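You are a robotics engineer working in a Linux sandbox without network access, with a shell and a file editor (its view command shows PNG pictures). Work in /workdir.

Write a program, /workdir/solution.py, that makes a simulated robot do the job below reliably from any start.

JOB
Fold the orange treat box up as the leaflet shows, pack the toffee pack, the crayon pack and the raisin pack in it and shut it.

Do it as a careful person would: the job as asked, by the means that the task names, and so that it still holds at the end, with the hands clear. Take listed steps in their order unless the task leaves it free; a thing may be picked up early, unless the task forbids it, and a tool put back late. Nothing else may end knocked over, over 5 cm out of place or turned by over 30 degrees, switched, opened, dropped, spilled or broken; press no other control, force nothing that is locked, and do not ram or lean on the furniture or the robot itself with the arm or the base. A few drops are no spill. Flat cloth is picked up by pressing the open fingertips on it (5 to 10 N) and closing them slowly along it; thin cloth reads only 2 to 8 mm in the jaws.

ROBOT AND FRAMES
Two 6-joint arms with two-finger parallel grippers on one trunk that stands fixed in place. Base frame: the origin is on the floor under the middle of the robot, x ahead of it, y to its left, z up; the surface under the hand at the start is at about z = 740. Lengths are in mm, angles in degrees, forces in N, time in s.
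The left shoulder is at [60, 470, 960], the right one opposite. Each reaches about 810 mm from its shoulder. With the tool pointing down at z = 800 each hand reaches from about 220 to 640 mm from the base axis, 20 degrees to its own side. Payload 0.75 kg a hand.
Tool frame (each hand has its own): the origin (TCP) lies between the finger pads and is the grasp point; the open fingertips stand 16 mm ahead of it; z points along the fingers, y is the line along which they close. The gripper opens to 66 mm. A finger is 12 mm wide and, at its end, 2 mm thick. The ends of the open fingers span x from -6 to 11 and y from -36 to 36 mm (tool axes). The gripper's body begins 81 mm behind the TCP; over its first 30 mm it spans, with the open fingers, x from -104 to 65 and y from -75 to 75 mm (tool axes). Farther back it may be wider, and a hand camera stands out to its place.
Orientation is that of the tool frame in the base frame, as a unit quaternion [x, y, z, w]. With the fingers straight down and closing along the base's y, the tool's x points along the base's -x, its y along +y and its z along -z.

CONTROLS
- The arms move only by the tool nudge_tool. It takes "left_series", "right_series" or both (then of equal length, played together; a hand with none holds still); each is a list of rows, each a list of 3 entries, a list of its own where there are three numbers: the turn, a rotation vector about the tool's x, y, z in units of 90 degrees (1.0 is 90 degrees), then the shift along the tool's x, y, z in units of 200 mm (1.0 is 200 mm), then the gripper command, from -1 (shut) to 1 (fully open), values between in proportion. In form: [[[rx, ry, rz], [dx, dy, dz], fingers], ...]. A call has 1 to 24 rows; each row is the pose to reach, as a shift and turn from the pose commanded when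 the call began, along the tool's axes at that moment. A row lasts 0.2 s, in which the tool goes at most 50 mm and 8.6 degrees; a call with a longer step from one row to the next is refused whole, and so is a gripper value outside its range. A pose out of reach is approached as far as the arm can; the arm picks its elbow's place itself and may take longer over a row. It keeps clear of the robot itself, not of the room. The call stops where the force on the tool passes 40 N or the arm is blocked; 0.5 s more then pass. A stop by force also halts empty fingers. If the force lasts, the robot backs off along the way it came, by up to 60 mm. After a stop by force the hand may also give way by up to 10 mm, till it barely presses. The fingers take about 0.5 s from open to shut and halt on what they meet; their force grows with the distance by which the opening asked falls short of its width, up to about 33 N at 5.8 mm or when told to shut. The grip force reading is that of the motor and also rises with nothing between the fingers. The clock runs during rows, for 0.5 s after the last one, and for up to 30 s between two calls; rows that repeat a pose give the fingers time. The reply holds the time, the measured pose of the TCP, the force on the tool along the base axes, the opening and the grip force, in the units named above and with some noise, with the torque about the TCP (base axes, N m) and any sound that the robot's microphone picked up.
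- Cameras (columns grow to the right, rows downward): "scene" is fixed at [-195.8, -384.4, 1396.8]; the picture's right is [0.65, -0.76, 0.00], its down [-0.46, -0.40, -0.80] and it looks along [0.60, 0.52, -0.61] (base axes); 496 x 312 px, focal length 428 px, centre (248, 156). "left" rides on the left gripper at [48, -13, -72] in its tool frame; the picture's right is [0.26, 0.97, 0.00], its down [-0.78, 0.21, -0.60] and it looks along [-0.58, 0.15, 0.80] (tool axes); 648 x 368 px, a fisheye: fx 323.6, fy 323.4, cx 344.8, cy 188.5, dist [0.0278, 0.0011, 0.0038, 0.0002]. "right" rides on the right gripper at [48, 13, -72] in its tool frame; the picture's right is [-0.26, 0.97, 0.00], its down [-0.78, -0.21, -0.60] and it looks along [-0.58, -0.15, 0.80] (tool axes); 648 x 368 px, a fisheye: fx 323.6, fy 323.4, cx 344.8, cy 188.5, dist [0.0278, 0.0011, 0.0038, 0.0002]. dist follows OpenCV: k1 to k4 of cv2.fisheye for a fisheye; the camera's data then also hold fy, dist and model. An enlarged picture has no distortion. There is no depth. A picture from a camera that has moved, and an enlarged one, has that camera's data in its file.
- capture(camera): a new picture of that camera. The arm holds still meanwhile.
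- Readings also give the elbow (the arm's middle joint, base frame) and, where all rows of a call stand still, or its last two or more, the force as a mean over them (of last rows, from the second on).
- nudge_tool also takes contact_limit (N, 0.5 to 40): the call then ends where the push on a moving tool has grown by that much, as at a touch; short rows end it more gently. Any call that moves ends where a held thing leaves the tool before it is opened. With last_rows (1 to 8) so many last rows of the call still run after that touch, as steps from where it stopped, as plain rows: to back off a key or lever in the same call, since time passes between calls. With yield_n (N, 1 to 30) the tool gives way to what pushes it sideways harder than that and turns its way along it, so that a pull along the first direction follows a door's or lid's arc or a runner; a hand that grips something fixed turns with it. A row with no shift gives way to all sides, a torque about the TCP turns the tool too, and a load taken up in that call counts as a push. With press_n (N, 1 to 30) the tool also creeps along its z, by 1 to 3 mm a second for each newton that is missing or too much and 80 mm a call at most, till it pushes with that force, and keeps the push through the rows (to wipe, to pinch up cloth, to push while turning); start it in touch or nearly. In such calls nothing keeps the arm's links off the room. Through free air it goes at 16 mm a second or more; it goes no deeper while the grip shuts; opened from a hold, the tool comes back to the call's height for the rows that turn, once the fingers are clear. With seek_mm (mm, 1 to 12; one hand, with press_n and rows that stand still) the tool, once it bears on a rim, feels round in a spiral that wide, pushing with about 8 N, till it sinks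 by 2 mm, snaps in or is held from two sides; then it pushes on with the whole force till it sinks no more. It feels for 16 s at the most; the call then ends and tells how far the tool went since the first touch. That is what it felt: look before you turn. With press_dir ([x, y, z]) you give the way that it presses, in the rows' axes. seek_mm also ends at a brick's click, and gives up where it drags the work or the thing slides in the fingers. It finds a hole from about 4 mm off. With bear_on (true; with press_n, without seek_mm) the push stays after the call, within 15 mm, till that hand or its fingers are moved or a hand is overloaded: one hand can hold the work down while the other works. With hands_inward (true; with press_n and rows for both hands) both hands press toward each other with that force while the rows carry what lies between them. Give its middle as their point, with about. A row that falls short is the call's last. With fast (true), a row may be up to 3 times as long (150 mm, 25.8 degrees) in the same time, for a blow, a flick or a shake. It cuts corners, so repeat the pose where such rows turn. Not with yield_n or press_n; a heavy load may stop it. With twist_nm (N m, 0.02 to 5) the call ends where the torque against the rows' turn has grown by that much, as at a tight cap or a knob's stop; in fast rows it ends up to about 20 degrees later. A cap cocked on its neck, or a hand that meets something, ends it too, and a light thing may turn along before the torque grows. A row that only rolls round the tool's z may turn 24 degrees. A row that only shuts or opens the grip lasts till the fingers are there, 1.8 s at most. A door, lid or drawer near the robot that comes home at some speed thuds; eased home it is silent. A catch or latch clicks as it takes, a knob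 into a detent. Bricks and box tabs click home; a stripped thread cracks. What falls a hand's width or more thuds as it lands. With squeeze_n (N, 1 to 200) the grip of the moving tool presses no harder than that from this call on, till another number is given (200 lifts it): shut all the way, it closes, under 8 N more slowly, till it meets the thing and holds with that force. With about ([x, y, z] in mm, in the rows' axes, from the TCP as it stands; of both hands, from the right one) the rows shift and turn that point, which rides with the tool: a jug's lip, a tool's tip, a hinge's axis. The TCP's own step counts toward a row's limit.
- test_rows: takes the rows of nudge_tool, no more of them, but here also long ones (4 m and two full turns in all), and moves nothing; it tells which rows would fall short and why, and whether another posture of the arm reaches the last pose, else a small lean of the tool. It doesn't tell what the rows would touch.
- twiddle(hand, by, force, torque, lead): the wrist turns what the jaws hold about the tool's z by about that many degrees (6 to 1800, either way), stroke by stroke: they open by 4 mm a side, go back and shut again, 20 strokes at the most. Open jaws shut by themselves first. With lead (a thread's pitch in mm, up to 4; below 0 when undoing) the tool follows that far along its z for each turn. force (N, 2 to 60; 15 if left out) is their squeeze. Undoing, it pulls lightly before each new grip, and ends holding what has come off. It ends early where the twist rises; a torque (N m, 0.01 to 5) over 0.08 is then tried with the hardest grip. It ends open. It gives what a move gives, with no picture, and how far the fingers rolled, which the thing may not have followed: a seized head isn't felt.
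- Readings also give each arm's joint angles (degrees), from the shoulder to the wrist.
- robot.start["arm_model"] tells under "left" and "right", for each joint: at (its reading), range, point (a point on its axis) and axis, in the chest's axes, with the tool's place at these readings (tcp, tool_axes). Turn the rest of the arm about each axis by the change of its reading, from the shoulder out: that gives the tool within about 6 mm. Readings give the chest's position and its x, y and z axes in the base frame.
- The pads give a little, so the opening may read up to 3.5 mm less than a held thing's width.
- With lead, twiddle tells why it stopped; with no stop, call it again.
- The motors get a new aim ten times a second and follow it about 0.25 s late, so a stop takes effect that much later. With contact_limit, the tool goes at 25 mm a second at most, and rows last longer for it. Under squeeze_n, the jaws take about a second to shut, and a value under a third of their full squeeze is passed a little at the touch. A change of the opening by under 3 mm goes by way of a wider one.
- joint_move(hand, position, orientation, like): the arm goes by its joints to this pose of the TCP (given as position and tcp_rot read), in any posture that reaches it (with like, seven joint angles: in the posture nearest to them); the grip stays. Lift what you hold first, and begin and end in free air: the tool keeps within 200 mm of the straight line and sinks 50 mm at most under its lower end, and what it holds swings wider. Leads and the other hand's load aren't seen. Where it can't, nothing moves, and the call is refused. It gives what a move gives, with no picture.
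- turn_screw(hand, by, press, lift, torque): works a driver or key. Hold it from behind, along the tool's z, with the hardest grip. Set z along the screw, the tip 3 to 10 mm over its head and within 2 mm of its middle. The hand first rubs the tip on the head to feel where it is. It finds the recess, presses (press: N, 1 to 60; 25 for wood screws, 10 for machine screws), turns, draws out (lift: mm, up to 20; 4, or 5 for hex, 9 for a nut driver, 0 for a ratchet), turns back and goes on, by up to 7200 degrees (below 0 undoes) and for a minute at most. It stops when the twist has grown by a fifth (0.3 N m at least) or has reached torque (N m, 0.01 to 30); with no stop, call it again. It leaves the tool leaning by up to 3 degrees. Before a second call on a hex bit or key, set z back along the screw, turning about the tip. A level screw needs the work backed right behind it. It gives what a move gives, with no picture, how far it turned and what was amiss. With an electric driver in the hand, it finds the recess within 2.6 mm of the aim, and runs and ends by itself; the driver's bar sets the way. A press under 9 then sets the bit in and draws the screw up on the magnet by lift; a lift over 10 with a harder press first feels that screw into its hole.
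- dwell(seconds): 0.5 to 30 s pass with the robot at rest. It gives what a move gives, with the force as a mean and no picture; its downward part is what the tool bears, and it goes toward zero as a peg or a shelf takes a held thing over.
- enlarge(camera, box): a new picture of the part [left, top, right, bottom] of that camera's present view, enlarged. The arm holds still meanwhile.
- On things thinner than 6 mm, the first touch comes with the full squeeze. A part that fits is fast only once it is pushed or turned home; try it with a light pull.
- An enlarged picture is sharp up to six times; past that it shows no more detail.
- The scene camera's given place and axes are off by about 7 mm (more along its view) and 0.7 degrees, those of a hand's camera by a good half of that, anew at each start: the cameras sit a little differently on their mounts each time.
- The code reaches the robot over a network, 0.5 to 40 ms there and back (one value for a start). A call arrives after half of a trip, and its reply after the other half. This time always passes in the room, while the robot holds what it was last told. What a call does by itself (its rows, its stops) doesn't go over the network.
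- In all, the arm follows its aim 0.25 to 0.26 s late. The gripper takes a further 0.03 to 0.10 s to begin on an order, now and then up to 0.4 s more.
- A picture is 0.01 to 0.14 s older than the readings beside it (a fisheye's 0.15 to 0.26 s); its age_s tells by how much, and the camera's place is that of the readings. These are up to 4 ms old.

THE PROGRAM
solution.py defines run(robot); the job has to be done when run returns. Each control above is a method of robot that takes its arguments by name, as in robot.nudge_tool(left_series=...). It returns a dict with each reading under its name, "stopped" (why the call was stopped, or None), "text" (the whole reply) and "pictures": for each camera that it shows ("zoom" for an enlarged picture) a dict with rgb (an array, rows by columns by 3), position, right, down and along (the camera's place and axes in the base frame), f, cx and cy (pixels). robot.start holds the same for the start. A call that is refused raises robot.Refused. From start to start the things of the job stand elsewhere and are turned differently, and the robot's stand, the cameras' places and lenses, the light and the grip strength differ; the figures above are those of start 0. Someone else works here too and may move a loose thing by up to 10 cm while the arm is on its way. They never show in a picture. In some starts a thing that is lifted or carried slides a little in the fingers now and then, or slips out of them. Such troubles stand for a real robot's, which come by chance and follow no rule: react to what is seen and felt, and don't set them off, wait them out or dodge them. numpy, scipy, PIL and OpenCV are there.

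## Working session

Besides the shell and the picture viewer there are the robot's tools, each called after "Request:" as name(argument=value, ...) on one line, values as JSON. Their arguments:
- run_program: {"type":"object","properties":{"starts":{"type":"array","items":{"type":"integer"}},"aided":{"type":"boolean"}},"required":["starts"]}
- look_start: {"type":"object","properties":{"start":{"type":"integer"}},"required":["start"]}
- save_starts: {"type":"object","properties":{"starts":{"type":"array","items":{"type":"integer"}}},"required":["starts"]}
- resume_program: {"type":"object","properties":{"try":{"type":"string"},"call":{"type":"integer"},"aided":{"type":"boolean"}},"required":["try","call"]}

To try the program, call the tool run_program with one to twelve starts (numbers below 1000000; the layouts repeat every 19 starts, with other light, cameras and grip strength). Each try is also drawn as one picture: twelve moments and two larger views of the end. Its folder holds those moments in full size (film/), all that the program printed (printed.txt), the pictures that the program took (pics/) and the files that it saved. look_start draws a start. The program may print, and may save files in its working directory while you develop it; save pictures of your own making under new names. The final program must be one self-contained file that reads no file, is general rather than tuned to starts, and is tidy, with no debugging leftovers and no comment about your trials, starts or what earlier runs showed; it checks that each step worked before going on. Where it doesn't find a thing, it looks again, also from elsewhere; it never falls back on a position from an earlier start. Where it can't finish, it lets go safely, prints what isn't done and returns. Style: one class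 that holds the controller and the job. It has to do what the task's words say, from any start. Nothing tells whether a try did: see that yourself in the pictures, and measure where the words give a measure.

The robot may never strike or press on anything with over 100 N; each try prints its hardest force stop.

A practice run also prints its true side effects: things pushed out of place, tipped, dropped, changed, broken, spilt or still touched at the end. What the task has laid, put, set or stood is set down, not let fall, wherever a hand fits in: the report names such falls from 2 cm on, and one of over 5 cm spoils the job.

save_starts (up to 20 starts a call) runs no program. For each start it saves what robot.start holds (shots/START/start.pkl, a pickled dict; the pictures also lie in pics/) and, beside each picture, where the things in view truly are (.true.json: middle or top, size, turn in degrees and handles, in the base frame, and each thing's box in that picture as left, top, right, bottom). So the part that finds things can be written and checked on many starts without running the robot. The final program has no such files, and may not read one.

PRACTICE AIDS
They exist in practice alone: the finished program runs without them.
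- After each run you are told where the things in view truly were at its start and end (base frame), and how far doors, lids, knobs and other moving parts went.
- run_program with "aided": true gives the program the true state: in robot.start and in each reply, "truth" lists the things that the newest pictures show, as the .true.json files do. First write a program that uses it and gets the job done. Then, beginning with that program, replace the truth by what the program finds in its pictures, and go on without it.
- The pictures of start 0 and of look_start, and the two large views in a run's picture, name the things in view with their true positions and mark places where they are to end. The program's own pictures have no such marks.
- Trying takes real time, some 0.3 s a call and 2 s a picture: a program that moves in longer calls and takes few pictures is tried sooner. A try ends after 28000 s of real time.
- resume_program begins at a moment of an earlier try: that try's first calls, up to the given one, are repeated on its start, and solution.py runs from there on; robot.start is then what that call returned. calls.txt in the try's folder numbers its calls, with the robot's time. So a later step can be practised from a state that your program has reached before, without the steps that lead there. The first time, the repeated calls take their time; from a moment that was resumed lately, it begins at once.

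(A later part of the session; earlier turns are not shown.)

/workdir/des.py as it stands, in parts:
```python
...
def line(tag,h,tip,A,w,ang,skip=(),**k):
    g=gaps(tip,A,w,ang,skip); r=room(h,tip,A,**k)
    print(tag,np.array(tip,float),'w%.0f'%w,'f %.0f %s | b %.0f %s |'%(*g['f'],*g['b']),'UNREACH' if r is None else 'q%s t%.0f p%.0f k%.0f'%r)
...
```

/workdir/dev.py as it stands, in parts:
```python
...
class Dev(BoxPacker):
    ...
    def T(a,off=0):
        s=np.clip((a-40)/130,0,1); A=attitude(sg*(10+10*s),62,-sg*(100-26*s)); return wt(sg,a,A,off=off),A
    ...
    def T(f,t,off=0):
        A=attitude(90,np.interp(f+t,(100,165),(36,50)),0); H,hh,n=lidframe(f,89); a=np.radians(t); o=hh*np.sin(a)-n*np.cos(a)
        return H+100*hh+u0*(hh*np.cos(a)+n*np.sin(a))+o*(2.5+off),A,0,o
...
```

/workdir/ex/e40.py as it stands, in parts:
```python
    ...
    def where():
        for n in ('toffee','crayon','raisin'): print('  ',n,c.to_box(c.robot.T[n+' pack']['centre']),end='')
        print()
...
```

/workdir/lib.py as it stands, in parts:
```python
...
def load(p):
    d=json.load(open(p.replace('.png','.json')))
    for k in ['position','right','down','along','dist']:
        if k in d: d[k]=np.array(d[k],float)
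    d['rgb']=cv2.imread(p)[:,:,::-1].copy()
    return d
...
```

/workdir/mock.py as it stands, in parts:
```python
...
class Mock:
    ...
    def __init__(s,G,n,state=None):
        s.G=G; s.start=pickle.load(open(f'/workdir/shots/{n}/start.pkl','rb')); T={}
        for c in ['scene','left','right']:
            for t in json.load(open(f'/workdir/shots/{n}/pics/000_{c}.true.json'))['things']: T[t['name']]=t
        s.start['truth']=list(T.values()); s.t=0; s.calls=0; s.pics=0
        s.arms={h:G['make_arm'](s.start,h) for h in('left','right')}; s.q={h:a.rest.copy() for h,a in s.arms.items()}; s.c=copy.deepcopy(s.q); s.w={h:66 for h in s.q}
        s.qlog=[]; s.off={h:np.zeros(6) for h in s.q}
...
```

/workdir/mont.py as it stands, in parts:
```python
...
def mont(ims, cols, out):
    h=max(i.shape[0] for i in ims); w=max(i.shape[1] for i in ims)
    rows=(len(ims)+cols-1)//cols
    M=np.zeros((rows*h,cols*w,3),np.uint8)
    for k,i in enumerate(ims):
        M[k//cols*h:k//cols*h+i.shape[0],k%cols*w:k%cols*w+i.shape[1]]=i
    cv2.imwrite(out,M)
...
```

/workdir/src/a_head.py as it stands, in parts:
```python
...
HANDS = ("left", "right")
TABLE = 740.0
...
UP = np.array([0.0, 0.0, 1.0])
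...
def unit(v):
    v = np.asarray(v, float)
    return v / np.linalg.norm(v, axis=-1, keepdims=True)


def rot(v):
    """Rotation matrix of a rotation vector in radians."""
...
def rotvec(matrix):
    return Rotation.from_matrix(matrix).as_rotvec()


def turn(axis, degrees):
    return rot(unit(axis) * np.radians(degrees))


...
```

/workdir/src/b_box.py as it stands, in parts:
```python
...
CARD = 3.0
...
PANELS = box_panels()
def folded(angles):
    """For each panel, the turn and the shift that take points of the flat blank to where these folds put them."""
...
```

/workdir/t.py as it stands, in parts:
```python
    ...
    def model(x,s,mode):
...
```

```bash
cd /workdir && cat lib.py vis0.py t.py des.py mont.py plot.py; ls runs/077_start5 runs/077_start5/* | head -40; cat shots/5/pics/000_left.json; python3 -c "
import json;d=json.load(open('shots/5/pics/000_left.true.json'))
for t in d['things']: print(t)
" | cut -c1-330
```

```text
import json,cv2,numpy as np
def load(p):
    d=json.load(open(p.replace('.png','.json')))
    for k in ['position','right','down','along','dist']:
        if k in d: d[k]=np.array(d[k],float)
    d['rgb']=cv2.imread(p)[:,:,::-1].copy()
    return d
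def project(pic,P):
    P=np.asarray(P,float)-pic['position']
    x=P@pic['right'];y=P@pic['down'];z=P@pic['along']
    if pic.get('model')=='fisheye':
        r=np.hypot(x,y)+1e-9; t=np.arctan2(r,z); k=pic['dist']
        td=t*(1+k[0]*t**2+k[1]*t**4+k[2]*t**6+k[3]*t**8)
        return np.stack([pic['cx']+pic['f']*td*x/r,pic['cy']+pic['fy']*td*y/r],-1)
    z=np.maximum(z,1e-6)
    return np.stack([pic['cx']+pic['f']*x/z,pic['cy']+pic.get('fy',pic['f'])*y/z],-1)
def rect(pic,c,th,xr,yr,res,z):
    # rows: -x (back on top), cols: -y
    xs=np.arange(xr[1],xr[0],-res); ys=np.arange(yr[1],yr[0],-res)
    X,Y=np.meshgrid(xs,ys,indexing='ij')
    t=np.radians(th)
    P=np.stack([c[0]+X*np.cos(t)-Y*np.sin(t),c[1]+X*np.sin(t)+Y*np.cos(t),np.full_like(X,z)],-1)
    uv=project(pic,P).astype(np.float32)-0.5
    im=cv2.remap(pic['rgb'],uv[...,0],uv[...,1],cv2.INTER_CUBIC)
    h,w=pic['rgb'].shape[:2]
    ok=(uv[...,0]>1)&(uv[...,0]<w-2)&(uv[...,1]>1)&(uv[...,1]<h-2)
    return im,ok
import numpy as np,cv2
from lib import *
from kin0 import rot
from scipy import ndimage as ndi
HALF=[(-89.5,0),(-91,5.5),(-95,9.3),(-100,10.7),(-100,81.7),(-98.5,81.7),(-96.5,104),(-81,128.3),(-57.5,128.3),(-54,124.5),(-54,81),(-51.5,81),(-51.5,84),(-52.7,90),(-52.7,134),(-48.7,134),(-45.8,187.5),(-9.7,187.5),(-8,190.5),
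(8,190.5),(9.7,187.5),(45.8,187.5),(48.7,134),(52.7,134),(52.7,90),(51.5,84),(51.5,81),(54,81),(54,124.5),(57.5,128.3),(81,128.3),(96.5,104),(98.5,81.7),(101,81.7),(101,73),(102.5,73),(104,79),(109,86),(118,95),(130,104),(145,112.6),(179,112.6),(194,73.5),(201,73.5),(201,68.2),(221,68.2),(229,67.5),(236,63),(241,56),(242.7,46),(242.7,0)]
OUT=np.array(HALF+[(x,-y) for x,y in HALF[-2:0:-1]],float)
def samples(step=4):
    P=[];N=[]
    for a,b in zip(OUT,np.roll(OUT,-1,0)):
        L=np.linalg.norm(b-a); 
        if L<6: continue
        n=max(1,int(L/step)); d=(b-a)/L
        for t in (np.arange(n)+.5)/n:
            p=a+(b-a)*t
            if 50<abs(p[0])<56 and 78<abs(p[1])<124: continue
            if 98<p[0]<108 and abs(p[1])<92: continue
            P.append(p);N.append([-d[1],d[0]])
    return np.array(P),np.array(N)
def orange(rgb):
    f=rgb.astype(np.float32); return (f[...,0]-f[...,2])
def campose(pic,x):
    q=dict(pic); R=rot(x[3:]/100)
    q['position']=pic['position']+x[:3]
    for k in('right','down','along'): q[k]=R@pic[k]
    return q
def fit(pic,c,th,ranges=(30,20,12,8,5,3,3,3),x=None,z=742,dbg=None):
    P,N=samples(); t=np.radians(th); R=np.array([[np.cos(t),-np.sin(t)],[np.sin(t),np.cos(t)]])
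    W=np.c_[P@R.T+c[:2],np.full(len(P),z)]; WN=np.c_[N@R.T,np.zeros(len(P))]; WT=np.cross(WN,[0,0,1])
    O=cv2.GaussianBlur(orange(pic['rgb']),(0,0),0.7); V=pic['rgb'].max(2).astype(np.float32); h,w=O.shape
    x=np.zeros(6) if x is None else x.copy()
    for rg in ranges:
        q=campose(pic,x); u=project(q,W); tt=project(q,W+WT)-u; n=np.c_[-tt[:,1],tt[:,0]]; n/=np.linalg.norm(n,axis=1)[:,None]
        n*=np.sign(((project(q,W+WN)-u)*n).sum(1))[:,None]
        s=np.arange(-rg-3,rg+3.1,0.5); S=u[:,None]+n[:,None]*s[None,:,None]-0.5
        o=ndi.map_coordinates(O,[S[...,1],S[...,0]],order=1,cval=np.nan); v=ndi.map_coordinates(V,[S[...,1],S[...,0]],order=1,cval=np.nan)
        g=(o[:,4:-8]-o[:,8:-4]); good=(o[:,:-12]>50)&(o[:,12:]<30)&(v[:,12:]>90)
        g=np.nan_to_num(np.where(good,g,0)); k=g.argmax(1); i=np.arange(len(k)); ok=(g[i,k]>20)&(k>0)&(k<g.shape[1]-1)
        k=k.clip(1,g.shape[1]-2); a,b,cc=g[i,k-1],g[i,k],g[i,k+1]
        d=s[6:-6][k]+0.5*np.clip(0.5*(a-cc)/(a-2*b+cc-1e-6),-.5,.5)
        tgt=(u+n*d[:,None])[ok]; nn=n[ok]
        f=lambda x:((project(campose(pic,x),W[ok])-tgt)*nn).sum(1)
        for it in range(6):
            r=f(x); Jm=np.array([(f(x+np.eye(6)[j]*.01)-r)/.01 for j in range(6)]).T
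            wt=1/(1+(r/(rg/5))**2); H=Jm.T@(Jm*wt[:,None])+np.eye(6)*0.002*rg
            x=x-np.linalg.solve(H,Jm.T@(wt*r)+0.002*rg*x)
    r=f(x)
    return x,int((abs(r)<1).sum()),len(r),np.median(abs(r)),np.sqrt(np.diag(np.linalg.inv(H)))*0.4
from vis0 import *
from kin0 import *
from plot import *
import pickle
from scipy.optimize import least_squares
np.set_printoptions(precision=2,suppress=True,linewidth=200)
D=pickle.load(open('runs/006_start5/data.pkl','rb')); O=dict(pickle.load(open('pnp6.pkl','rb')))
ims=[]
for h in ['left','right']:
    K=Kin(D['start'],h); S=[]
    Q=[np.radians(l['r'][h+'_joint angles'])[J] for l in D['log']]
    for k,pic in D['pics']:
        l=D['log'][k]
        if l['h']!=h or O[k][1]<100: continue
        r=l['r'];p=np.array(r[h+'_position']);R=Rot.from_quat(r[h+'_tcp_rot']).as_matrix()
        q=K.ik(p,R,Q[k]); C=np.c_[pic['right'],pic['down'],pic['along']]
        t=campose(pic,O[k][0]); Ct=np.c_[t['right'],t['down'],t['along']]
        S.append(dict(q=q,dq=Q[k]-Q[k-1],cp=R.T@(pic['position']-p),cR=R.T@C,tp=t['position'],tR=Ct,k=k))
    def model(x,s,mode):
        dq=x[:6].copy()
        p,R,Jm,P,A=K.fk(s['q'],True)
        com=p+R@[x[30],x[31],-110]
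        tau=np.cross(com-P,[0,0,-1.]);tau=(tau*A).sum(1)
        if mode&1: dq=dq+x[12:18]*np.tanh(np.degrees(s['dq'])/0.5)
        if mode&2: dq=dq+x[18:24]*tau/300
        if mode&4: dq=dq+x[24:30]*np.tanh(tau/2)
        p,R=K.fk(s['q']+np.radians(dq))
        return p+R@(s['cp']+x[6:9]),R@rot(np.radians(x[9:12]))@s['cR'],tau
    def res(x,mode):
        o=[]
        for s in S:
            p,R,_=model(x,s,mode); a=Rot.from_matrix(s['tR']@R.T).as_rotvec(); o.append(np.r_[s['tp']-p+np.cross(a,[0,0,-100]),np.degrees(a)*3])
        return np.r_[np.ravel(o),x*np.r_[[.1]*6,[.1]*3,[1]*3,[.2]*18,.01,.01]]
    for mode in [0,1,2,3,7]:
        x0=np.zeros(32);x0[30]=-10
        f=least_squares(res,x0,args=(mode,),loss='soft_l1'); e=f.fun[:-32].reshape(-1,6)
        print(h,mode,'rms',e.std(0),'\n   off',f.x[:6],'cam',f.x[6:12],'dir',f.x[12:18],'\n   compl',f.x[18:24],'gsign',f.x[24:])
        if mode==0:
            E=[];T=[]
            for s in S:
                x=f.x;R=s['tR']@(rot(np.radians(x[9:12]))@s['cR']).T; p=s['tp']-R@(s['cp']+x[6:9])
                E.append(np.degrees(K.ik(p,R,s['q'])-s['q'])); T.append(model(x,s,0)[2])
            E=np.array(E);T=np.array(T);DQ=np.degrees([s['dq'] for s in S])
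            ims+=[plot([(np.arcsinh(DQ[:,j]),E[:,j])],h+' dq'+str(j),h=180) for j in range(6)]+[plot([(T[:,j],E[:,j])],h+' tau'+str(j),h=180) for j in range(6)]
mont(ims,6,'v/a.png')
import pickle,numpy as np
exec(open('/workdir/src/a_head.py').read()+open('/workdir/src/b_box.py').read())
np.set_printoptions(precision=0,suppress=True,linewidth=200)
def _pts(o):
    lo,hi=o.min(0),o.max(0); G=np.stack(np.meshgrid(np.arange(lo[0],hi[0],4),np.arange(lo[1],hi[1],4)),-1).reshape(-1,2)
    G=G[[cv2.pointPolygonTest(o.astype(np.float32),(float(x),float(y)),False)>0 for x,y in G]]
    E=np.concatenate([a+(b-a)*np.linspace(0,1,2+int(np.linalg.norm(b-a)/2))[:,None] for a,b in zip(o,np.roll(o,-1,0))])
    P=np.r_[G,E]; return np.c_[P,np.full(len(P),1.5)]
PTS={k:_pts(p.outline) for k,p in PANELS.items()}
def finger_sd(P,w):
    x,y,z=P[:,0],np.abs(P[:,1])-w/2,16-P[:,2]
    d=np.stack([-z,z-89,np.maximum((-1.7-z*.364-x)*.94,-27-x),np.maximum((x-8.7-z*.26)*.97,x-28),(np.maximum(z-25,0)*.09-y) if w>1 else -99+0*y,np.maximum((y-2-z*.416)*.923,y-27)],1)
    return d.max(1)
def gaps(tip,A,w,ang,skip=()):
    F=folded(ang); o=np.array(tip,float)-A@TIP; out={'f':(99,''),'b':(99,'')}
    for k,P in PTS.items():
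        if k in skip: continue
        Q=(P@F[k][0].T+F[k][1]-o)@A; d=finger_sd(Q,w); i=d.argmin()
        out['f']=min(out['f'],(d[i]-1.5,k+'@%d'%(16-Q[i,2])))
        bs=[gap_to_blocks(Q,HAND_BLOCKS[j:j+1]) for j in range(5)]
        out['b']=min(out['b'],(min(bs)-1.5,k+':'+['rail','mot','d405','cam','wrist'][int(np.argmin(bs))]))
    return out
S=pickle.load(open('/workdir/shots/5/start.pkl','rb')); AR={h:make_arm(S,h) for h in HANDS}
def ikq(h,tip,R,flip=False):
    a=AR[h]
    for q4,q6 in ((0,0),(1.4,0),(-1.4,0),(0,2),(0,-2),(1.4,2),(1.4,-2),(-1.4,2),(-1.4,-2)):
        q=inverse(a,tip-R@TIP,R,np.array([a.rest[0],.6,1.6,q4,-1 if flip else 1.,q6]))
        if q is not None:
            q=(q+np.pi)%(2*np.pi)-np.pi
            if (q[4]>0)!=flip: return q
def room(h,tip,A,org=(370,108),th=0):
    B=turn(UP,th); t=B@np.array(tip,float)+[*org,740]; R=B@A; q=ikq(h,t,R)
    if q is None: return None
    p,r,J,_=forward(AR[h],q); P=block_points(HAND_BLOCKS)@r.T+p; F=J[4]+np.linspace(0,1,8)[:,None]*(J[2]-J[4])
    return np.degrees(q),P[:,2].min()-740,np.maximum(P[:,0]-160,P[:,2]-830).min(),min(np.maximum(430-P[:,1],P[:,2]-885).min(),np.maximum(430-F[:,1],F[:,2]-885).min()-35)
def line(tag,h,tip,A,w,ang,skip=(),**k):
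    g=gaps(tip,A,w,ang,skip); r=room(h,tip,A,**k)
    print(tag,np.array(tip,float),'w%.0f'%w,'f %.0f %s | b %.0f %s |'%(*g['f'],*g['b']),'UNREACH' if r is None else 'q%s t%.0f p%.0f k%.0f'%r)
def earpt(e,sg,phi,a,A,r=33,s=11,more=0):
    p=np.radians(phi); hh=np.array([e*np.cos(p),0,np.sin(p)]); n=np.array([-e*np.sin(p),0,np.cos(p)]); Y=np.array([0,sg,0.])
    a=np.radians(a); u=Y*np.cos(a)+n*np.sin(a); o=Y*np.sin(a)-n*np.cos(a)
    q=np.array([e*51.5,sg*80,1.5])+s*hh+r*u+o*(1.5+5.5*abs(o@A[:,0])+2*abs(o@A[:,1])+more); q[2]=max(q[2],16); return q
def margin(h,tip,A,w,ang,skip=(),fing=None,org=(370,108)):
    r=room(h,tip,A,org=org)
    if r is None: return -99
    q,t,p,k=r; m=min(abs(q[4])-6,t-5,p-20,k+8,(170-abs(q[5]))*.7,(170-abs(q[3]))*.7,(68-q[1])*2,122-q[4])
    if m<0: return m
    g=gaps(tip,A,w,ang,skip); m=min(m,g['b'][0])
    if fing is not None: m=min(m,(g['f'][0]+fing)*5)
    return m
def search(f,lo,hi,n=400,seed=0,top=3):
    rg=np.random.default_rng(seed); lo,hi=np.array(lo,float),np.array(hi,float); R=[]
    def ev(x):
        m=99; bar=max([r[0] for r in R],default=-99)-12
        for v in f(x):
            m=min(m,v)
            if m<bar: break
        return m
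    for k in range(n): x=rg.uniform(lo,hi); R.append((ev(x),tuple(x)))
    R.sort(reverse=True); out=[]
    for m,x in R:
        if all(np.abs((np.array(x)-o[1])/(hi-lo+1e-9)).max()>.15 for o in out): out.append([m,np.array(x)])
        if len(out)==top: break
    for o in out:
        for k in range(60):
            x=np.clip(o[1]+rg.normal(size=len(lo))*(hi-lo)*.04*(1-k/70),lo,hi); m=99
            for v in f(x):
                m=min(m,v)
                if m<o[0]: break
            if m>o[0]: o[:]=m,x
        print('  ',o[1],'%.0f'%o[0])
import sys, cv2, numpy as np, pickle
def mont(ims, cols, out):
    h=max(i.shape[0] for i in ims); w=max(i.shape[1] for i in ims)
    rows=(len(ims)+cols-1)//cols
    M=np.zeros((rows*h,cols*w,3),np.uint8)
    for k,i in enumerate(ims):
        M[k//cols*h:k//cols*h+i.shape[0],k%cols*w:k%cols*w+i.shape[1]]=i
    cv2.imwrite(out,M)
if __name__=='__main__':
    out=sys.argv[1]; cols=int(sys.argv[2]); sc=float(sys.argv[3])
    ims=[]
    for p in sys.argv[4:]:
        i=cv2.imread(p); i=cv2.resize(i,None,fx=sc,fy=sc,interpolation=cv2.INTER_AREA if sc<1 else cv2.INTER_CUBIC)
        cv2.putText(i,p[-24:],(3,12),0,0.4,(0,255,0),1)
        ims.append(i)
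    mont(ims,cols,out)
import cv2,numpy as np
from mont import mont
COL=[(200,0,0),(0,0,220),(0,150,0),(0,140,220),(160,0,160),(0,0,0)]
def plot(series,title='',w=300,h=240,line=False):
    im=np.full((h,w,3),255,np.uint8)
    X=np.concatenate([np.asarray(s[0],float) for s in series]);Y=np.concatenate([np.asarray(s[1],float) for s in series])
    x0,x1,y0,y1=X.min(),X.max()+1e-9,Y.min(),Y.max()+1e-9
    f=lambda x,y:(int(35+(x-x0)/(x1-x0)*(w-45)),int(h-20-(y-y0)/(y1-y0)*(h-40)))
    for t in np.linspace(0,1,5):
        y=y0+t*(y1-y0); cv2.line(im,f(x0,y),f(x1,y),(225,225,225)); cv2.putText(im,'%.3g'%y,(0,f(x0,y)[1]+4),0,0.33,(0,0,0))
        x=x0+t*(x1-x0); cv2.putText(im,'%.3g'%x,(f(x,y0)[0]-14,h-4),0,0.33,(0,0,0))
    if y0<0<y1: cv2.line(im,f(x0,0),f(x1,0),(130,130,130))
    if x0<0<x1: cv2.line(im,f(0,y0),f(0,y1),(130,130,130))
    for k,s in enumerate(series):
        P=[f(x,y) for x,y in zip(*s)]
        for p in P: cv2.circle(im,p,2,COL[k%6],-1)
        if line: cv2.polylines(im,[np.array(P)],False,COL[k%6])
    cv2.putText(im,title,(40,12),0,0.4,(0,0,0)); return im
runs/077_start5/calls.txt
runs/077_start5/film.png
runs/077_start5/printed.txt
runs/077_start5/solution.py

runs/077_start5:
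calls.txt
film
film.png
pics
printed.txt
solution.py

runs/077_start5/film:
00_604s.png
01_604s.png
02_636s.png
03_636s.png
04_636s.png
05_636s.png
06_681s.png
07_681s.png
08_681s.png
09_681s.png
10_681s.png
11_681s.png

runs/077_start5/pics:
418_zoom.json
418_zoom.png
{"position": [355.7, 95.1, 1037.6], "right": [-0.2559, 0.9666, 0.0133], "down": [0.7821, 0.1988, 0.5906], "along": [0.5682, 0.1615, -0.8068], "f": 323.6, "cx": 344.8, "cy": 188.5, "fy": 323.4, "dist": [0.0278, 0.0011, 0.0038, 0.0002], "model": "fisheye", "age_s": 0.231}{'name': 'orange treat box', 'centre': [399.0, 89.0, 741.0], 'size': [166.0, 103.0, 3.0], 'yaw': -88.0, 'tilt': 0, 'foot_top_z': [740.0, 743.0], 'box': [236, -17, 438, 132]}
{'name': 'toffee pack', 'centre': [337.0, -168.0, 749.0], 'size': [36.0, 62.0, 18.0], 'yaw': -99.0, 'tilt': 0, 'foot_top_z': [740.0, 758.0], 'box': [71, -94, 144, 0]}
{'name': 'orange treat box inside', 'top': [403.0, 89.0, 743.0], 'size': [122.0, 76.0], 'yaw': -88.0}
{'name': 'crayon pack', 'centre': [540.0, -110.0, 748.0], 'size': [30.0, 70.0, 17.0], 'yaw': -93.0, 'tilt': 0, 'foot_top_z': [740.0, 757.0], 'box': [119, 104, 151, 147]}
{'name': 'raisin pack', 'centre': [519.0, -186.0, 749.0], 'size': [34.0, 50.0, 18.0], 'yaw': -90.0, 'tilt': 0, 'foot_top_z': [740.0, 758.0], 'box': [67, 81, 107, 137]}
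{'name': 'orange treat box back wall', 'centre': [475.0, 91.0, 741.0], 'moves': 'turns', 'axis': [0.04, -1.0, 0.0], 'pivot': [451.0, 91.0, 741.0], 'now': -0.0, 'shut_open': [90.0, 0.0], 'box': [235, 87, 396, 172]}
{'name': 'orange treat box front wall', 'centre': [323.0, 86.0, 741.0], 'moves': 'turns', 'axis': [-0.04, 1.0, 0.0], 'pivot': [348.0, 87.0, 741.0], 'now': 0.0, 'shut_open': [90.0, 0.0], 'box': [254, -65, 452, 31]}
{'name': 'orange treat box left outer wall', 'centre': [395.0, 197.0, 741.0], 'moves': 'turns', 'axis': [1.0, 0.04, 0.0], 'pivot': [396.0, 172.0, 741.0], 'now': -0.0, 'shut_open': [90.0, 0.0], 'box': [395, 28, 488, 145]}
{'name': 'orange treat box left back ear', 'centre': [470.0, 193.0, 741.0], 'handles': [[465.0, 211.0, 741.0]], 'moves': 'turns', 'axis': [1.0, 0.04, 0.0], 'pivot': [473.0, 171.0, 741.0], 'now': 0.0, 'shut_open': [90.0, 0.0], 'box': [380, 131, 436, 173]}
{'name': 'orange treat box left front ear', 'centre': [321.0, 188.0, 741.0], 'handles': [[324.0, 205.0, 741.0]], 'moves': 'turns', 'axis': [1.0, 0.04, 0.0], 'pivot': [319.0, 166.0, 741.0], 'now': -0.0, 'shut_open': [90.0, 0.0], 'box': [426, -20, 489, 43]}
{'name': 'orange treat box left wall top', 'centre': [394.0, 224.0, 741.0], 'moves': 'turns', 'axis': [1.0, 0.04, 0.0], 'pivot': [394.0, 221.0, 741.0], 'now': -0.0, 'shut_open': [90.0, 0.0], 'box': [439, 47, 491, 143]}
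{'name': 'orange treat box right outer wall', 'centre': [403.0, -19.0, 741.0], 'moves': 'turns', 'axis': [-1.0, -0.04, 0.0], 'pivot': [402.0, 5.0, 741.0], 'now': -0.0, 'shut_open': [90.0, 0.0], 'box': [191, -30, 258, 92]}
{'name': 'orange treat box left inner wall', 'centre': [393.0, 251.0, 741.0], 'handles': [[393.0, 268.0, 741.0]], 'moves': 'turns', 'axis': [1.0, 0.04, 0.0], 'pivot': [394.0, 228.0, 741.0], 'now': 0.0, 'shut_open': [90.0, 0.0], 'box': [444, 50, 529, 154]}
{'name': 'orange treat box right back ear', 'centre': [477.0, -11.0, 741.0], 'handles': [[474.0, -28.0, 741.0]], 'moves': 'turns', 'axis': [-1.0, -0.04, 0.0], 'pivot': [479.0, 12.0, 741.0], 'now': 0.0, 'shut_open': [90.0, 0.0], 'box': [194, 81, 241, 123]}
{'name': 'orange treat box right front ear', 'centre': [328.0, -16.0, 741.0], 'handles': [[333.0, -33.0, 741.0]], 'moves': 'turns', 'axis': [-1.0, -0.04, 0.0], 'pivot': [325.0, 6.0, 741.0], 'now': -0.0, 'shut_open': [90.0, 0.0], 'box': [211, -68, 271, -12]}
{'name': 'orange treat box lid', 'centre': [549.0, 94.0, 741.0], 'moves': 'turns', 'axis': [0.04, -1.0, 0.0], 'pivot': [499.0, 92.0, 741.0], 'now': -0.0, 'shut_open': [90.0, 0.0], 'box': [234, 136, 373, 239]}
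```

View /workdir/shots/5/pics/000_left.png

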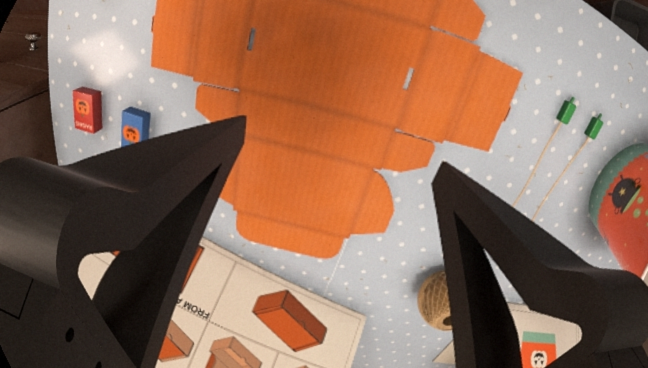

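View /workdir/shots/5/pics/000_right.png

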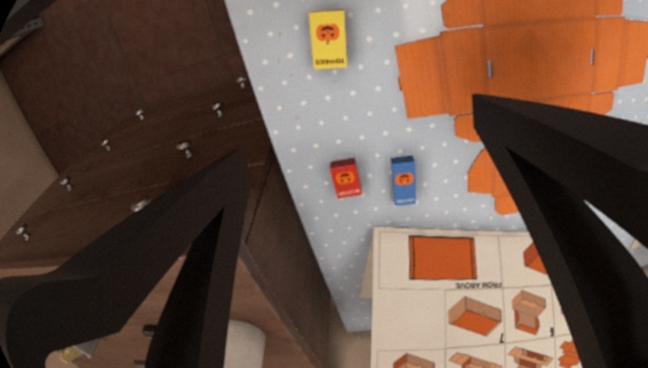

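```bash
cd /workdir && cat > t4.py <<'E'
import pickle,json,numpy as np,cv2
from lib import *
np.set_printoptions(precision=2,suppress=True,linewidth=200)
for n in range(19):
    S=pickle.load(open(f'shots/{n}/start.pkl','rb')); T={}
    for c in ['scene','left','right']:
        for t in json.load(open(f'shots/{n}/pics/000_{c}.true.json'))['things']: T[t['name']]=t
    b=T['orange treat box']
    o='%2d box %d,%d,%d z%d'%(n,*b['centre'][:2],b['yaw']+90,b['foot_top_z'][0])
    for k in ('toffee','crayon','raisin'):
        t=T.get(k+' pack'); o+=' %s %d,%d,%d'%(k[0],*t['centre'][:2],t['yaw']+90) if t else ' -'
    for k,t in T.items():
        if 'leaf' in k: o+=' leaf %s %s %s'%(np.array(t['centre']).astype(int),np.array(t['size']).astype(int),int(t['yaw']))
    o+=' L%s R%s'%(np.array(S['left_position']).astype(int),np.array(S['right_position']).astype(int))
    print(o)
print([k for k in T if 'treat' not in k])
E
python3 t4.py
```

```text
 0 box 400,152,28 z740 t 276,-139,34 c 388,-91,25 r 421,-159,0 L[ 314  163 1056] R[ 317 -156 1031]
 1 box 301,156,10 z740 t 288,-147,25 c 526,-20,6 r 424,-157,-5 L[ 320  150 1051] R[ 378 -176 1006]
 2 box 371,100,9 z740 t 311,-162,-6 c 408,-173,7 r 524,-33,-3 L[396 133 965] R[ 377 -181 1003]
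 3 box 320,91,26 z740 t 257,-163,33 c 524,-23,3 r 493,-107,-11 L[330 128 984] R[ 335 -112 1048]
 4 box 372,101,-27 z740 t 262,-110,-6 c 360,-141,-6 r 453,-165,25 L[ 333  119 1045] R[ 370 -192  991]
 5 box 399,89,2 z740 t 337,-168,-9 c 540,-110,-3 r 519,-186,0 L[403 108 964] R[ 322 -145 1039]
 6 box 328,157,12 z740 t 278,-51,-27 c 499,-18,-1 r 533,-128,37 L[ 390  276 1051] R[ 331 -123 1005]
 7 box 365,108,-19 z740 t 254,-112,0 c 421,-116,2 r 532,-90,9 L[ 318  156 1032] R[ 331 -122  988]
 8 box 352,73,-30 z740 t 312,-162,-10 c 414,-150,-7 r 518,-164,-4 L[ 334  116 1041] R[ 366 -202 1043]
 9 box 369,139,-15 z740 t 252,-88,-7 c 417,-76,-13 r 502,-163,-3 L[380 173 972] R[ 319 -153 1018]
10 box 360,168,-8 z740 t 399,-58,25 c 266,-131,-26 r 449,-165,20 L[369 197 998] R[ 338 -102 1038]
11 box 286,144,15 z740 t 308,-170,12 c 485,-4,-9 r 398,-101,-24 L[379 176 992] R[ 274  -94 1070]
12 box 370,160,-31 z740 t 265,-41,-19 c 376,-33,-30 r 449,-144,-15 L[416 288 993] R[ 392 -142  975]
13 box 300,144,-26 z740 t 253,-137,-12 c 499,-55,28 r 516,-132,24 L[381 173 987] R[ 399 -123  965]
14 box 356,96,-20 z740 t 309,-141,-22 c 405,-117,9 r 536,-151,17 L[ 265  116 1065] R[ 384 -163  974]
15 box 362,140,32 z740 t 264,-43,32 c 347,-158,2 r 516,-125,-6 L[ 325  140 1002] R[339 -99 979]
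16 box 438,126,16 z740 t 367,-118,-3 c 462,-114,-17 r 552,-127,-19 L[371 192 975] R[ 373 -187  971]
17 box 337,163,13 z740 t 303,-159,1 c 469,-44,-13 r 549,-149,26 L[ 312  166 1059] R[ 342  -91 1030]
18 box 406,111,26 z740 t 359,-102,27 c 472,-165,9 r 488,-102,27 L[ 326  136 1043] R[ 367 -199 1002]
['toffee pack', 'crayon pack', 'raisin pack', 'mug']
```

```bash
cd /workdir && cat > t5.py <<'E'
import pickle,numpy as np,cv2
from mont import mont
ims=[]
for n in range(19):
    S=pickle.load(open(f'shots/{n}/start.pkl','rb'))
    H=np.zeros((200,300))
    for c in ('left','right'):
        f=cv2.GaussianBlur(S['pictures'][c]['rgb'].astype(np.float32),(0,0),.7).reshape(-1,3); f=f[f.max(1)>70]; s=f.sum(1)
        H+=np.histogram2d((f[:,0]-f[:,1])/s,(f[:,0]-f[:,2])/s,(200,300),((-.3,.7),(-.6,.9)))[0]
    im=cv2.applyColorMap((np.log1p(H)*36).clip(0,255).astype(np.uint8)[::-1],cv2.COLORMAP_TURBO)
    for v in (-.2,0,.2,.4,.6): cv2.line(im,(int((v+.6)*200),0),(int((v+.6)*200),200),(90,90,90)); cv2.line(im,(0,int((.7-v)*200)),(300,int((.7-v)*200)),(90,90,90))
    cv2.putText(im,str(n),(3,14),0,.5,(255,255,255)); ims.append(im)
mont(ims,5,'v/a.png')
E
rm -f v/a.png; python3 t5.py
```

```text
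(no output)
```

View /workdir/v/a.png

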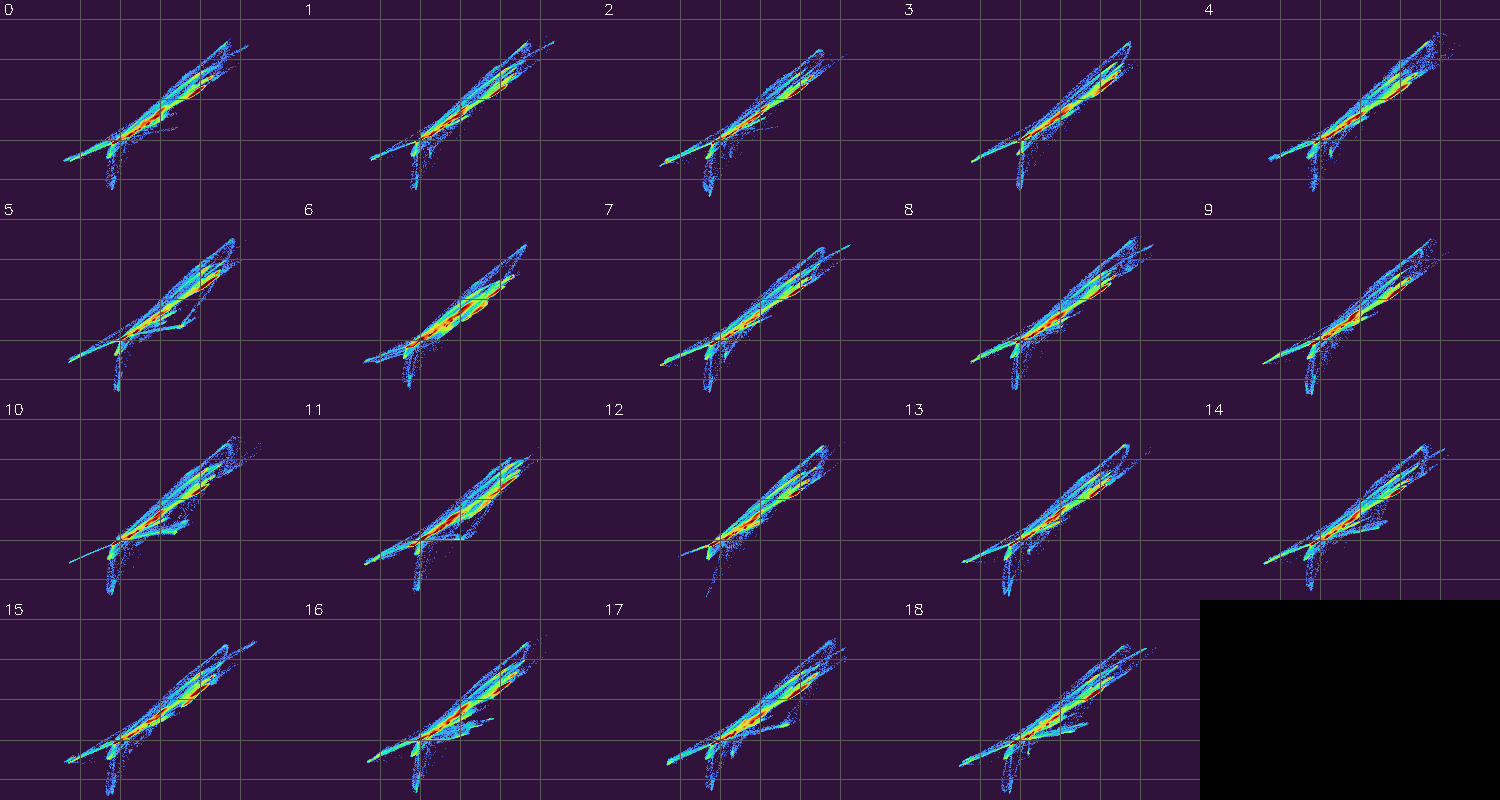

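```bash
cd /workdir && cat > src/c_see.py <<'E'

def sampled(outline, spacing):
    """Points along a closed outline, its corners among them."""
    return np.concatenate([a + (b - a) * np.linspace(0, 1, 1 + int(np.linalg.norm(b - a) / spacing), endpoint=False)[:, None]
                           for a, b in zip(outline, np.roll(outline, -1, 0))])


RIMS = {name: [np.insert(sampled(panel.outline, 6.0), 2, z, axis=1) for z in (0.0, CARD)] for name, panel in PANELS.items()}


def box_faces(angles):
    """The outlines of both faces of every panel, in the box's frame."""
    places = folded(angles)
    return [rim @ places[name][0].T + places[name][1] for name, rims in RIMS.items() for rim in rims]


def block_faces(size):
    """The outlines of the faces of a block of this size that stands on the origin."""
    square = np.array([[-1, -1], [1, -1], [1, 1], [-1, 1]])
    return [sampled(np.insert(square, axis, side, axis=1) * np.array(size) / 2 + UP * size[2] / 2, 4.0)
            for axis in range(3) for side in (-1, 1)]


def placed(faces, x, y, degrees):
    frame = turn(UP, degrees)
    return [face @ frame.T + (x, y, TABLE) for face in faces]


def make_view(picture, place, axes):
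    """A picture with its lens, its camera's pose and what each pixel's colour says."""
    rgb = cv2.GaussianBlur(picture["rgb"].astype(np.float32), (0, 0), 0.7)
    total, bright = rgb.sum(2) + 1, rgb.max(2)
    warm, red = (rgb[..., 0] - rgb[..., 2]) / total, (rgb[..., 0] - rgb[..., 1]) / total
    pale = (np.abs(warm) < 0.1) & (bright > 0.6 * np.percentile(bright, 97))
    cloth = [np.median(v[pale]) for v in (warm, red, bright)] if pale.sum() > 200 else (0.0, 0.0, 180.0)
    return SimpleNamespace(
        place=place, axes=axes, warm=warm - cloth[0], red=red - cloth[1], bright=bright / cloth[2], rgb=rgb,
        focal=np.array([picture["f"], picture["fy"]]), centre=np.array([picture["cx"], picture["cy"]]) - 0.5,
        bend=np.r_[picture["dist"][::-1], 1.0])


def project(view, points):
    """Columns and rows at which a hand's camera shows points of the base frame."""
    x, y, z = ((points - view.place) @ view.axes).T
    radius = np.hypot(x, y) + 1e-9
    angle = np.minimum(np.arctan2(radius, z), 1.7)
    return np.stack([x, y], -1) * (angle * np.polyval(view.bend, angle ** 2) / radius)[..., None] * view.focal + view.centre


def card_evidence(view):
    """1 where a pixel shows orange card, -1 where it shows the tablecloth, 0 where it shows something else."""
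    hue = np.abs(view.red - 0.63 * view.warm) < 0.035 + 0.1 * np.abs(view.warm)
    sure = hue & (view.warm > 0.2) & (view.bright > 0.75)
    level = np.clip(np.median(view.warm[sure]), 0.25, 0.5) if sure.sum() > 200 else 0.4
    evidence = np.clip(2 * view.warm / level - 1, -1, 1)
    return evidence * (hue & (view.bright > np.interp(evidence, (0.5, 1), (0.45, 0.3))))


def covered(shape, loops):
    """The pixels inside any of these outlines."""
    mask = np.zeros(shape, np.uint8)
    for loop in loops:
        cv2.fillPoly(mask, [np.round(loop * 16).astype(np.int32)], 1, shift=4)
    return mask


def pixel_loops(view, faces):
    return np.split(project(view, np.concatenate(faces)), np.cumsum([len(face) for face in faces[:-1]]))


def climb(sights, model, guess, spread, sizes):
    """Coarse search for the values at which a model covers most of its colour and least of the cloth."""
    small = [(view, cv2.resize(evidence, None, fx=0.5, fy=0.5, interpolation=cv2.INTER_AREA)) for view, evidence in sights]

    def score(values):
        faces = model(values)
        return sum(evidence[covered(evidence.shape, [loop / 2 - 0.25 for loop in pixel_loops(view, faces)]) > 0].sum()
                   for view, evidence in small) - 8 * np.sum(((values - guess) / spread) ** 2)

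    values = np.array(guess, float)
    best = score(values)
    for size in sizes:
        for _ in range(8):
            before = best
            for step in np.r_[np.diag(spread * size), -np.diag(spread * size)]:
                tried = score(values + step)
                if tried > best:
                    values, best = values + step, tried
            if best == before:
                break
    return values


def match_outline(evidence, loops, reach):
    """Pairs the points of a drawn shape's silhouette with the nearest edges of the picture across them."""
    mask = cv2.morphologyEx(covered(evidence.shape, loops), cv2.MORPH_CLOSE, np.ones((5, 5), np.uint8))
    points = np.concatenate(loops)
    along = np.concatenate([np.roll(loop, -1, 0) - np.roll(loop, 1, 0) for loop in loops])
    normals = unit(along[:, ::-1] * (1, -1) + 1e-9)

    def read(image, places, beyond):
        return ndimage.map_coordinates(image, np.moveaxis(places[..., ::-1], -1, 0), order=1, cval=beyond)

    ahead, behind = (read(mask.astype(np.float32), points + side * 1.8 * normals, 1.0) < 0.5 for side in (1, -1))
    chosen = np.flatnonzero(ahead != behind)
    normals = normals[chosen] * np.where(ahead[chosen], 1, -1)[:, None]
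    steps = np.arange(-reach - 2.5, reach + 3.1, 0.5)
    lines = read(evidence, points[chosen, None] + normals[:, None] * steps[:, None], 0.0)
    inner, before, after, outer = lines[:, :-11], lines[:, 5:-6], lines[:, 6:-5], lines[:, 11:]
    offsets = np.where((inner > 0.3) & (before > 0) & (after <= 0) & (outer < -0.3),
                       steps[5:-6] + 0.5 * before / np.maximum(before - after, 1e-6), np.inf)
    offsets = offsets[np.arange(len(chosen)), np.abs(offsets).argmin(1)] if len(chosen) else np.zeros(0)
    found = np.isfinite(offsets)
    plain = np.abs(lines[:, [len(steps) // 2 - 6, len(steps) // 2 + 6]]).min(1) > 0.3
    targets = points[chosen[found]] + normals[found] * offsets[found, None]
    return chosen[found], normals[found], targets, int((plain | found).sum())


def fit_outline(evidences, draw, guess, spread, start, reaches):
    """Fits values so that the silhouettes that draw(values) gives lie on the edges in the pictures."""
    values, prior = np.array(start, float), np.diag(1 / spread ** 2)
    for reach in reaches:
        matches = [match_outline(evidence, loops, reach) for evidence, loops in zip(evidences, draw(values))]

        def misses(tried):
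            return np.concatenate([((np.concatenate(loops)[chosen] - targets) * normals).sum(1)
                                   for loops, (chosen, normals, targets, _) in zip(draw(tried), matches)])

        miss = misses(values)
        slopes = np.array([misses(values + step) - miss for step in np.eye(len(values)) * 0.05]).T / 0.05
        change = np.zeros(len(values))
        for _ in range(5):
            weights = 0.25 / (1 + ((miss + slopes @ change) / (reach / 3)) ** 2) ** 2
            knowledge = slopes.T @ (slopes * weights[:, None]) + prior
            change = -np.linalg.solve(knowledge, slopes.T @ (weights * miss) + prior @ (values - guess))
        values = values + change
    good = int((np.abs(miss + slopes @ change) < 2).sum())
    return SimpleNamespace(values=values, doubt=np.linalg.inv(knowledge), good=good,
                           share=good / max(1, sum(match[3] for match in matches)))


def moved_view(view, change):
    """The view from a camera shifted (mm) and turned (degrees) in the base frame."""
    return SimpleNamespace(**{**vars(view), "place": view.place + change[:3],
                              "axes": rot(np.radians(change[3:])) @ view.axes})


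def locate_camera(view, blank):
    """The camera's pose in the frame of the flat blank, from a rough pose (x, y, turn) of the blank."""
    evidence, flat = card_evidence(view), box_faces({})
    blank = climb([(view, evidence)], lambda values: placed(flat, *values), blank, np.array([60.0, 60.0, 24.0]),
                  (0.5, 0.25, 0.12, 0.05))
    faces = placed(flat, *blank)
    fit = fit_outline([evidence], lambda change: [pixel_loops(moved_view(view, change), faces)], np.zeros(6),
                      np.array([30.0, 30.0, 20.0, 5.0, 5.0, 5.0]), np.zeros(6), (30, 24, 18, 12, 8, 5, 3, 3))
    seen, back = moved_view(view, fit.values), turn(UP, -blank[2])
    both = np.kron(np.eye(2), back)
    fit.place, fit.axes = back @ (seen.place - (*blank[:2], TABLE)), back @ seen.axes
    fit.doubt, fit.blank = both @ fit.doubt @ both.T, blank
    return fit
E
cat > vz.py <<'E'
import pickle,json,glob,time,sys,numpy as np,cv2
from mont import mont
for f in ('a_head','b_box','c_see'): exec(open('/workdir/src/%s.py'%f).read())
np.set_printoptions(precision=1,suppress=True,linewidth=200)
def start(n):
    S=pickle.load(open(f'/workdir/shots/{n}/start.pkl','rb')); T={}
    for c in ['scene','left','right']:
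        for t in json.load(open(f'/workdir/shots/{n}/pics/000_{c}.true.json'))['things']: T[t['name']]=t
    return S,T
def plain(p): return make_view(p,np.array(p['position']),np.array([p['right'],p['down'],p['along']]).T)
def show(view,ev,loops,tag='',reach=3):
    im=view.rgb[...,::-1].astype(np.uint8).copy()
    if ev is not None: im[ev==0]=im[ev==0]//2+np.array([60,0,60],np.uint8)
    if loops is not None:
        m=covered(im.shape[:2],loops); cv2.drawContours(im,cv2.findContours(m,cv2.RETR_LIST,cv2.CHAIN_APPROX_NONE)[0],-1,(255,0,0),1)
        for p in match_outline(ev,loops,reach)[2]: cv2.circle(im,tuple(np.round(p).astype(int).tolist()),1,(0,255,0),-1)
    cv2.putText(im,tag,(4,16),0,.55,(0,255,255),2); return im
E
cat > t4.py <<'E'
from vz import *
ims=[]
for n in range(19):
    S,T=start(n); b=T['orange treat box']; o='%2d'%n
    for h in HANDS:
        v=plain(S['pictures'][h]); t=time.time(); f=locate_camera(v,np.array([360.,125,0]))
        R=turn(UP,b['yaw']+90); w=moved_view(v,np.zeros(6)); w.place=R@f.place+[*b['centre'][:2],740]; w.axes=R@f.axes
        o+=' | %s %s good %3d %.2f d%s r%s sd%s %.1fs'%(h[0],f.blank-[*b['centre'][:2],b['yaw']+90],f.good,f.share,w.place-v.place,np.degrees(rotvec(w.axes@v.axes.T)),np.sqrt(np.diag(f.doubt))[:3],time.time()-t)
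        if f.share<.85 or n==6: ims.append(show(w,card_evidence(v),pixel_loops(w,placed(box_faces({}),*b['centre'][:2],b['yaw']+90)),'%d %s'%(n,h)))
    print(o.replace('  ',' '))
mont(ims[:9],3,'v/a.png')
E
rm -f v/a.png; python3 t4.py
```

```text
 0 | l [20.  3. -0.9] good 448 1.00 d[2.5 8.2 2.4] r[-1.6 3.1 0.7] sd[1.9 3.2 1.4] 0.1s | r [ 5. 58.8 -1.1] good 57 0.93 d[ 8.1 -52.  -2.1] r[ 0.1 2. -1. ] sd[19.4 22.5 15.7] 0.1s
 1 | l [-11.8  6.2  0.8] good 323 0.99 d[0.4 0.2 3.7] r[-1. -1.1 -0.8] sd[2.2 5.8 1.1] 0.1s | r [-8.2 -1.  2. ] good 102 0.99 d[-7.  1.6 1.8] r[-0.7 -1.4 -0.4] sd[ 9.5 12.2 10.1] 0.1s
 2 | l [ -6.8 -17.  0.1] good 232 0.99 d[ 2.2 1.4 -2.6] r[ 2.2 -0.8 0.5] sd[1.4 3.6 0.9] 0.1s | r [ 8.8 14.8 -4.9] good 108 0.97 d[ 7.1 -9.3 0.7] r[ 1.2 2.3 -4.1] sd[10.2 10.  8.6] 0.1s
 3 | l [ 7. 29.8 -2. ] good 276 1.00 d[-6.4 -2.3 5.1] r[-4.4 0.3 1.9] sd[1.5 3.3 1.1] 0.1s | r [-2. 26.8 -6.3] good 148 0.99 d[10. -7.4 -0.9] r[-2.6 -1.7 4.8] sd[5.9 5.1 4.9] 0.1s
 4 | l [-15. -16.8  3. ] good 292 1.00 d[0.4 1.7 2.5] r[ 1.9 -1.7 -2. ] sd[2.8 5.2 1.5] 0.1s | r [33. 24. 51.] good 33 0.52 d[-184.9 145.8 -23.5] r[ -2.6  5.3 -47.5] sd[ 6.2 17. 11.9] 0.1s
 5 | l [28.8 16.8 -2. ] good 267 0.98 d[-1.2 9.2 14.3] r[-4.7 4.9 1.9] sd[1.5 2.7 0.8] 0.1s | r [10.2 -1.8 -3.2] good 249 0.99 d[ 3.9 -7.2 -3.7] r[0.7 0.3 3.1] sd[2.4 2.5 3.3] 0.1s
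 6 | l [-7. 14.2 -2.4] good 194 1.00 d[8.5 5.4 7.2] r[-2.4 1.6 2.1] sd[5.5 8.1 4.7] 0.1s | r [29. 16. -7.9] good 102 1.00 d[ 5.4 -8.7 6.3] r[-0.5 1.7 2.5] sd[13.6 8.8 8.1] 0.1s
 7 | l [-12.2 -16.  -1.9] good 304 1.00 d[-1.6 -2.  8.4] r[ 1.5 -0.9 2.3] sd[2.8 4.7 1.5] 0.1s | r [17.2 -2.2 -5. ] good 186 0.99 d[-6.6 -2.5 0.2] r[ 0.6 -0.8 3.1] sd[3.7 2.6 5. ] 0.1s
 8 | l [ 0.2 1. -3.6] good 277 1.00 d[-1.2 -0.1 1.4] r[-0.6 0.1 3.2] sd[3.8 4.5 1.9] 0.1s | r [87.8 7. 38.9] good 28 0.22 d[-237.3 128.5  4.9] r[ 1.2  0.2 -42.5] sd[18.6 12.3 12.7] 0.1s
 9 | l [-9. -6.2 3. ] good 240 1.00 d[-2.9 1.7 -4.6] r[ 0.9 -2.2 -3. ] sd[1.7 3.1 1. ] 0.1s | r [12.  5.2 1.8] good 123 0.99 d[ -2. -10.9 -5.8] r[0.2 0.4 4.1] sd[9.6 2.9 9.9] 0.1s
10 | l [ -7.8 -13.  0.8] good 266 0.99 d[1.3 1.5 4.5] r[ 1.6 -0.6 -1.2] sd[1.9 3.8 1. ] 0.1s | r [31.8 21.2 -1.6] good 129 1.00 d[ -6.2 -18.8 -2.9] r[-0.2 2.5 1.7] sd[11.6 4.4 10.2] 0.1s
11 | l [ 6.8 14. -3. ] good 256 0.98 d[-11.1 -1.5  8. ] r[-1.8 0.1 2.6] sd[2.6 4.8 1.2] 0.1s | r [-16.  6.8  1.8] good 205 1.00 d[ 3.8 -10.4  8.3] r[ 0.1 -0. -1.2] sd[4.5 4.1 4.9] 0.1s
12 | l [6.8 0.4 3.6] good 179 0.96 d[ 3.8 10.6 -2.3] r[-2.9 0.7 -1.3] sd[5.8 4. 3.2] 0.1s | r [-46. -17.6 21.6] good 20 0.36 d[-49.4 33.1 -11.5] r[ -1.9 -1.3 -17.9] sd[20.1 5.6 10.2] 0.1s
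13 | l [ -4.8 -13.  5.6] good 204 1.00 d[2.6 1.3 1.8] r[ 1.1 -0.6 -4.6] sd[3.8 3.9 1.3] 0.1s | r [ 37.2 -52.6 23.1] good 35 0.24 d[-146.4  46.3  12.6] r[ 4.2 -1.5 -27.9] sd[16.9 7.4 15.2] 0.1s
14 | l [34.  9.8 0.8] good 419 0.99 d[ 4.9 8.3 13.2] r[-1.6 5.2 -1.3] sd[1.9 3.7 1.3] 0.1s | r [-15.2  3.2  8. ] good 112 1.00 d[-5.8 0.6 -7.4] r[-2.2 -1.2 -1.1] sd[6.1 2.2 4.6] 0.1s
15 | l [ 5.2 -7.2 -3.9] good 287 1.00 d[6.5 2.3 6.1] r[-0.3 2.  4.4] sd[1.8 3.9 0.9] 0.1s | r [ 17.2 27. -32. ] good 20 0.30 d[132.5 -33.9  0.8] r[-0.9 -0.5 33.1] sd[18. 11. 15.8] 0.1s
16 | l [-10.8 -4.  2. ] good 280 1.00 d[ 2.9 3.1 -2. ] r[ 0.5 -1.6 -1.5] sd[1.1 2.4 1.2] 0.1s | r [-97.2 -11.8 -34. ] good  4 0.05 d[256.9 59.1  1.8] r[ 1.4 -0.1 34.4] sd[21.2 22.8 19.5] 0.1s
17 | l [12.2 2.2 -3.9] good 400 1.00 d[0.8 1.5 7.3] r[-0.9 2.  3. ] sd[1.9 3.9 1. ] 0.1s | r [-1.6 11.8 -2. ] good 175 1.00 d[-2.1 -6.6 5.5] r[-1. -1.1 1.4] sd[4.7 4.8 7. ] 0.1s
18 | l [18.2 6.8 -0.8] good 432 1.00 d[-2.1 0.3 4.4] r[-1.4 2.3 1. ] sd[1.7 2.9 1.3] 0.1s | r [ 9.8 -1. -6.3] good 100 1.00 d[ 3.9 -0.2 0.6] r[ 1.7 0.7 -0.9] sd[4.8 9.4 6.1] 0.1s
```

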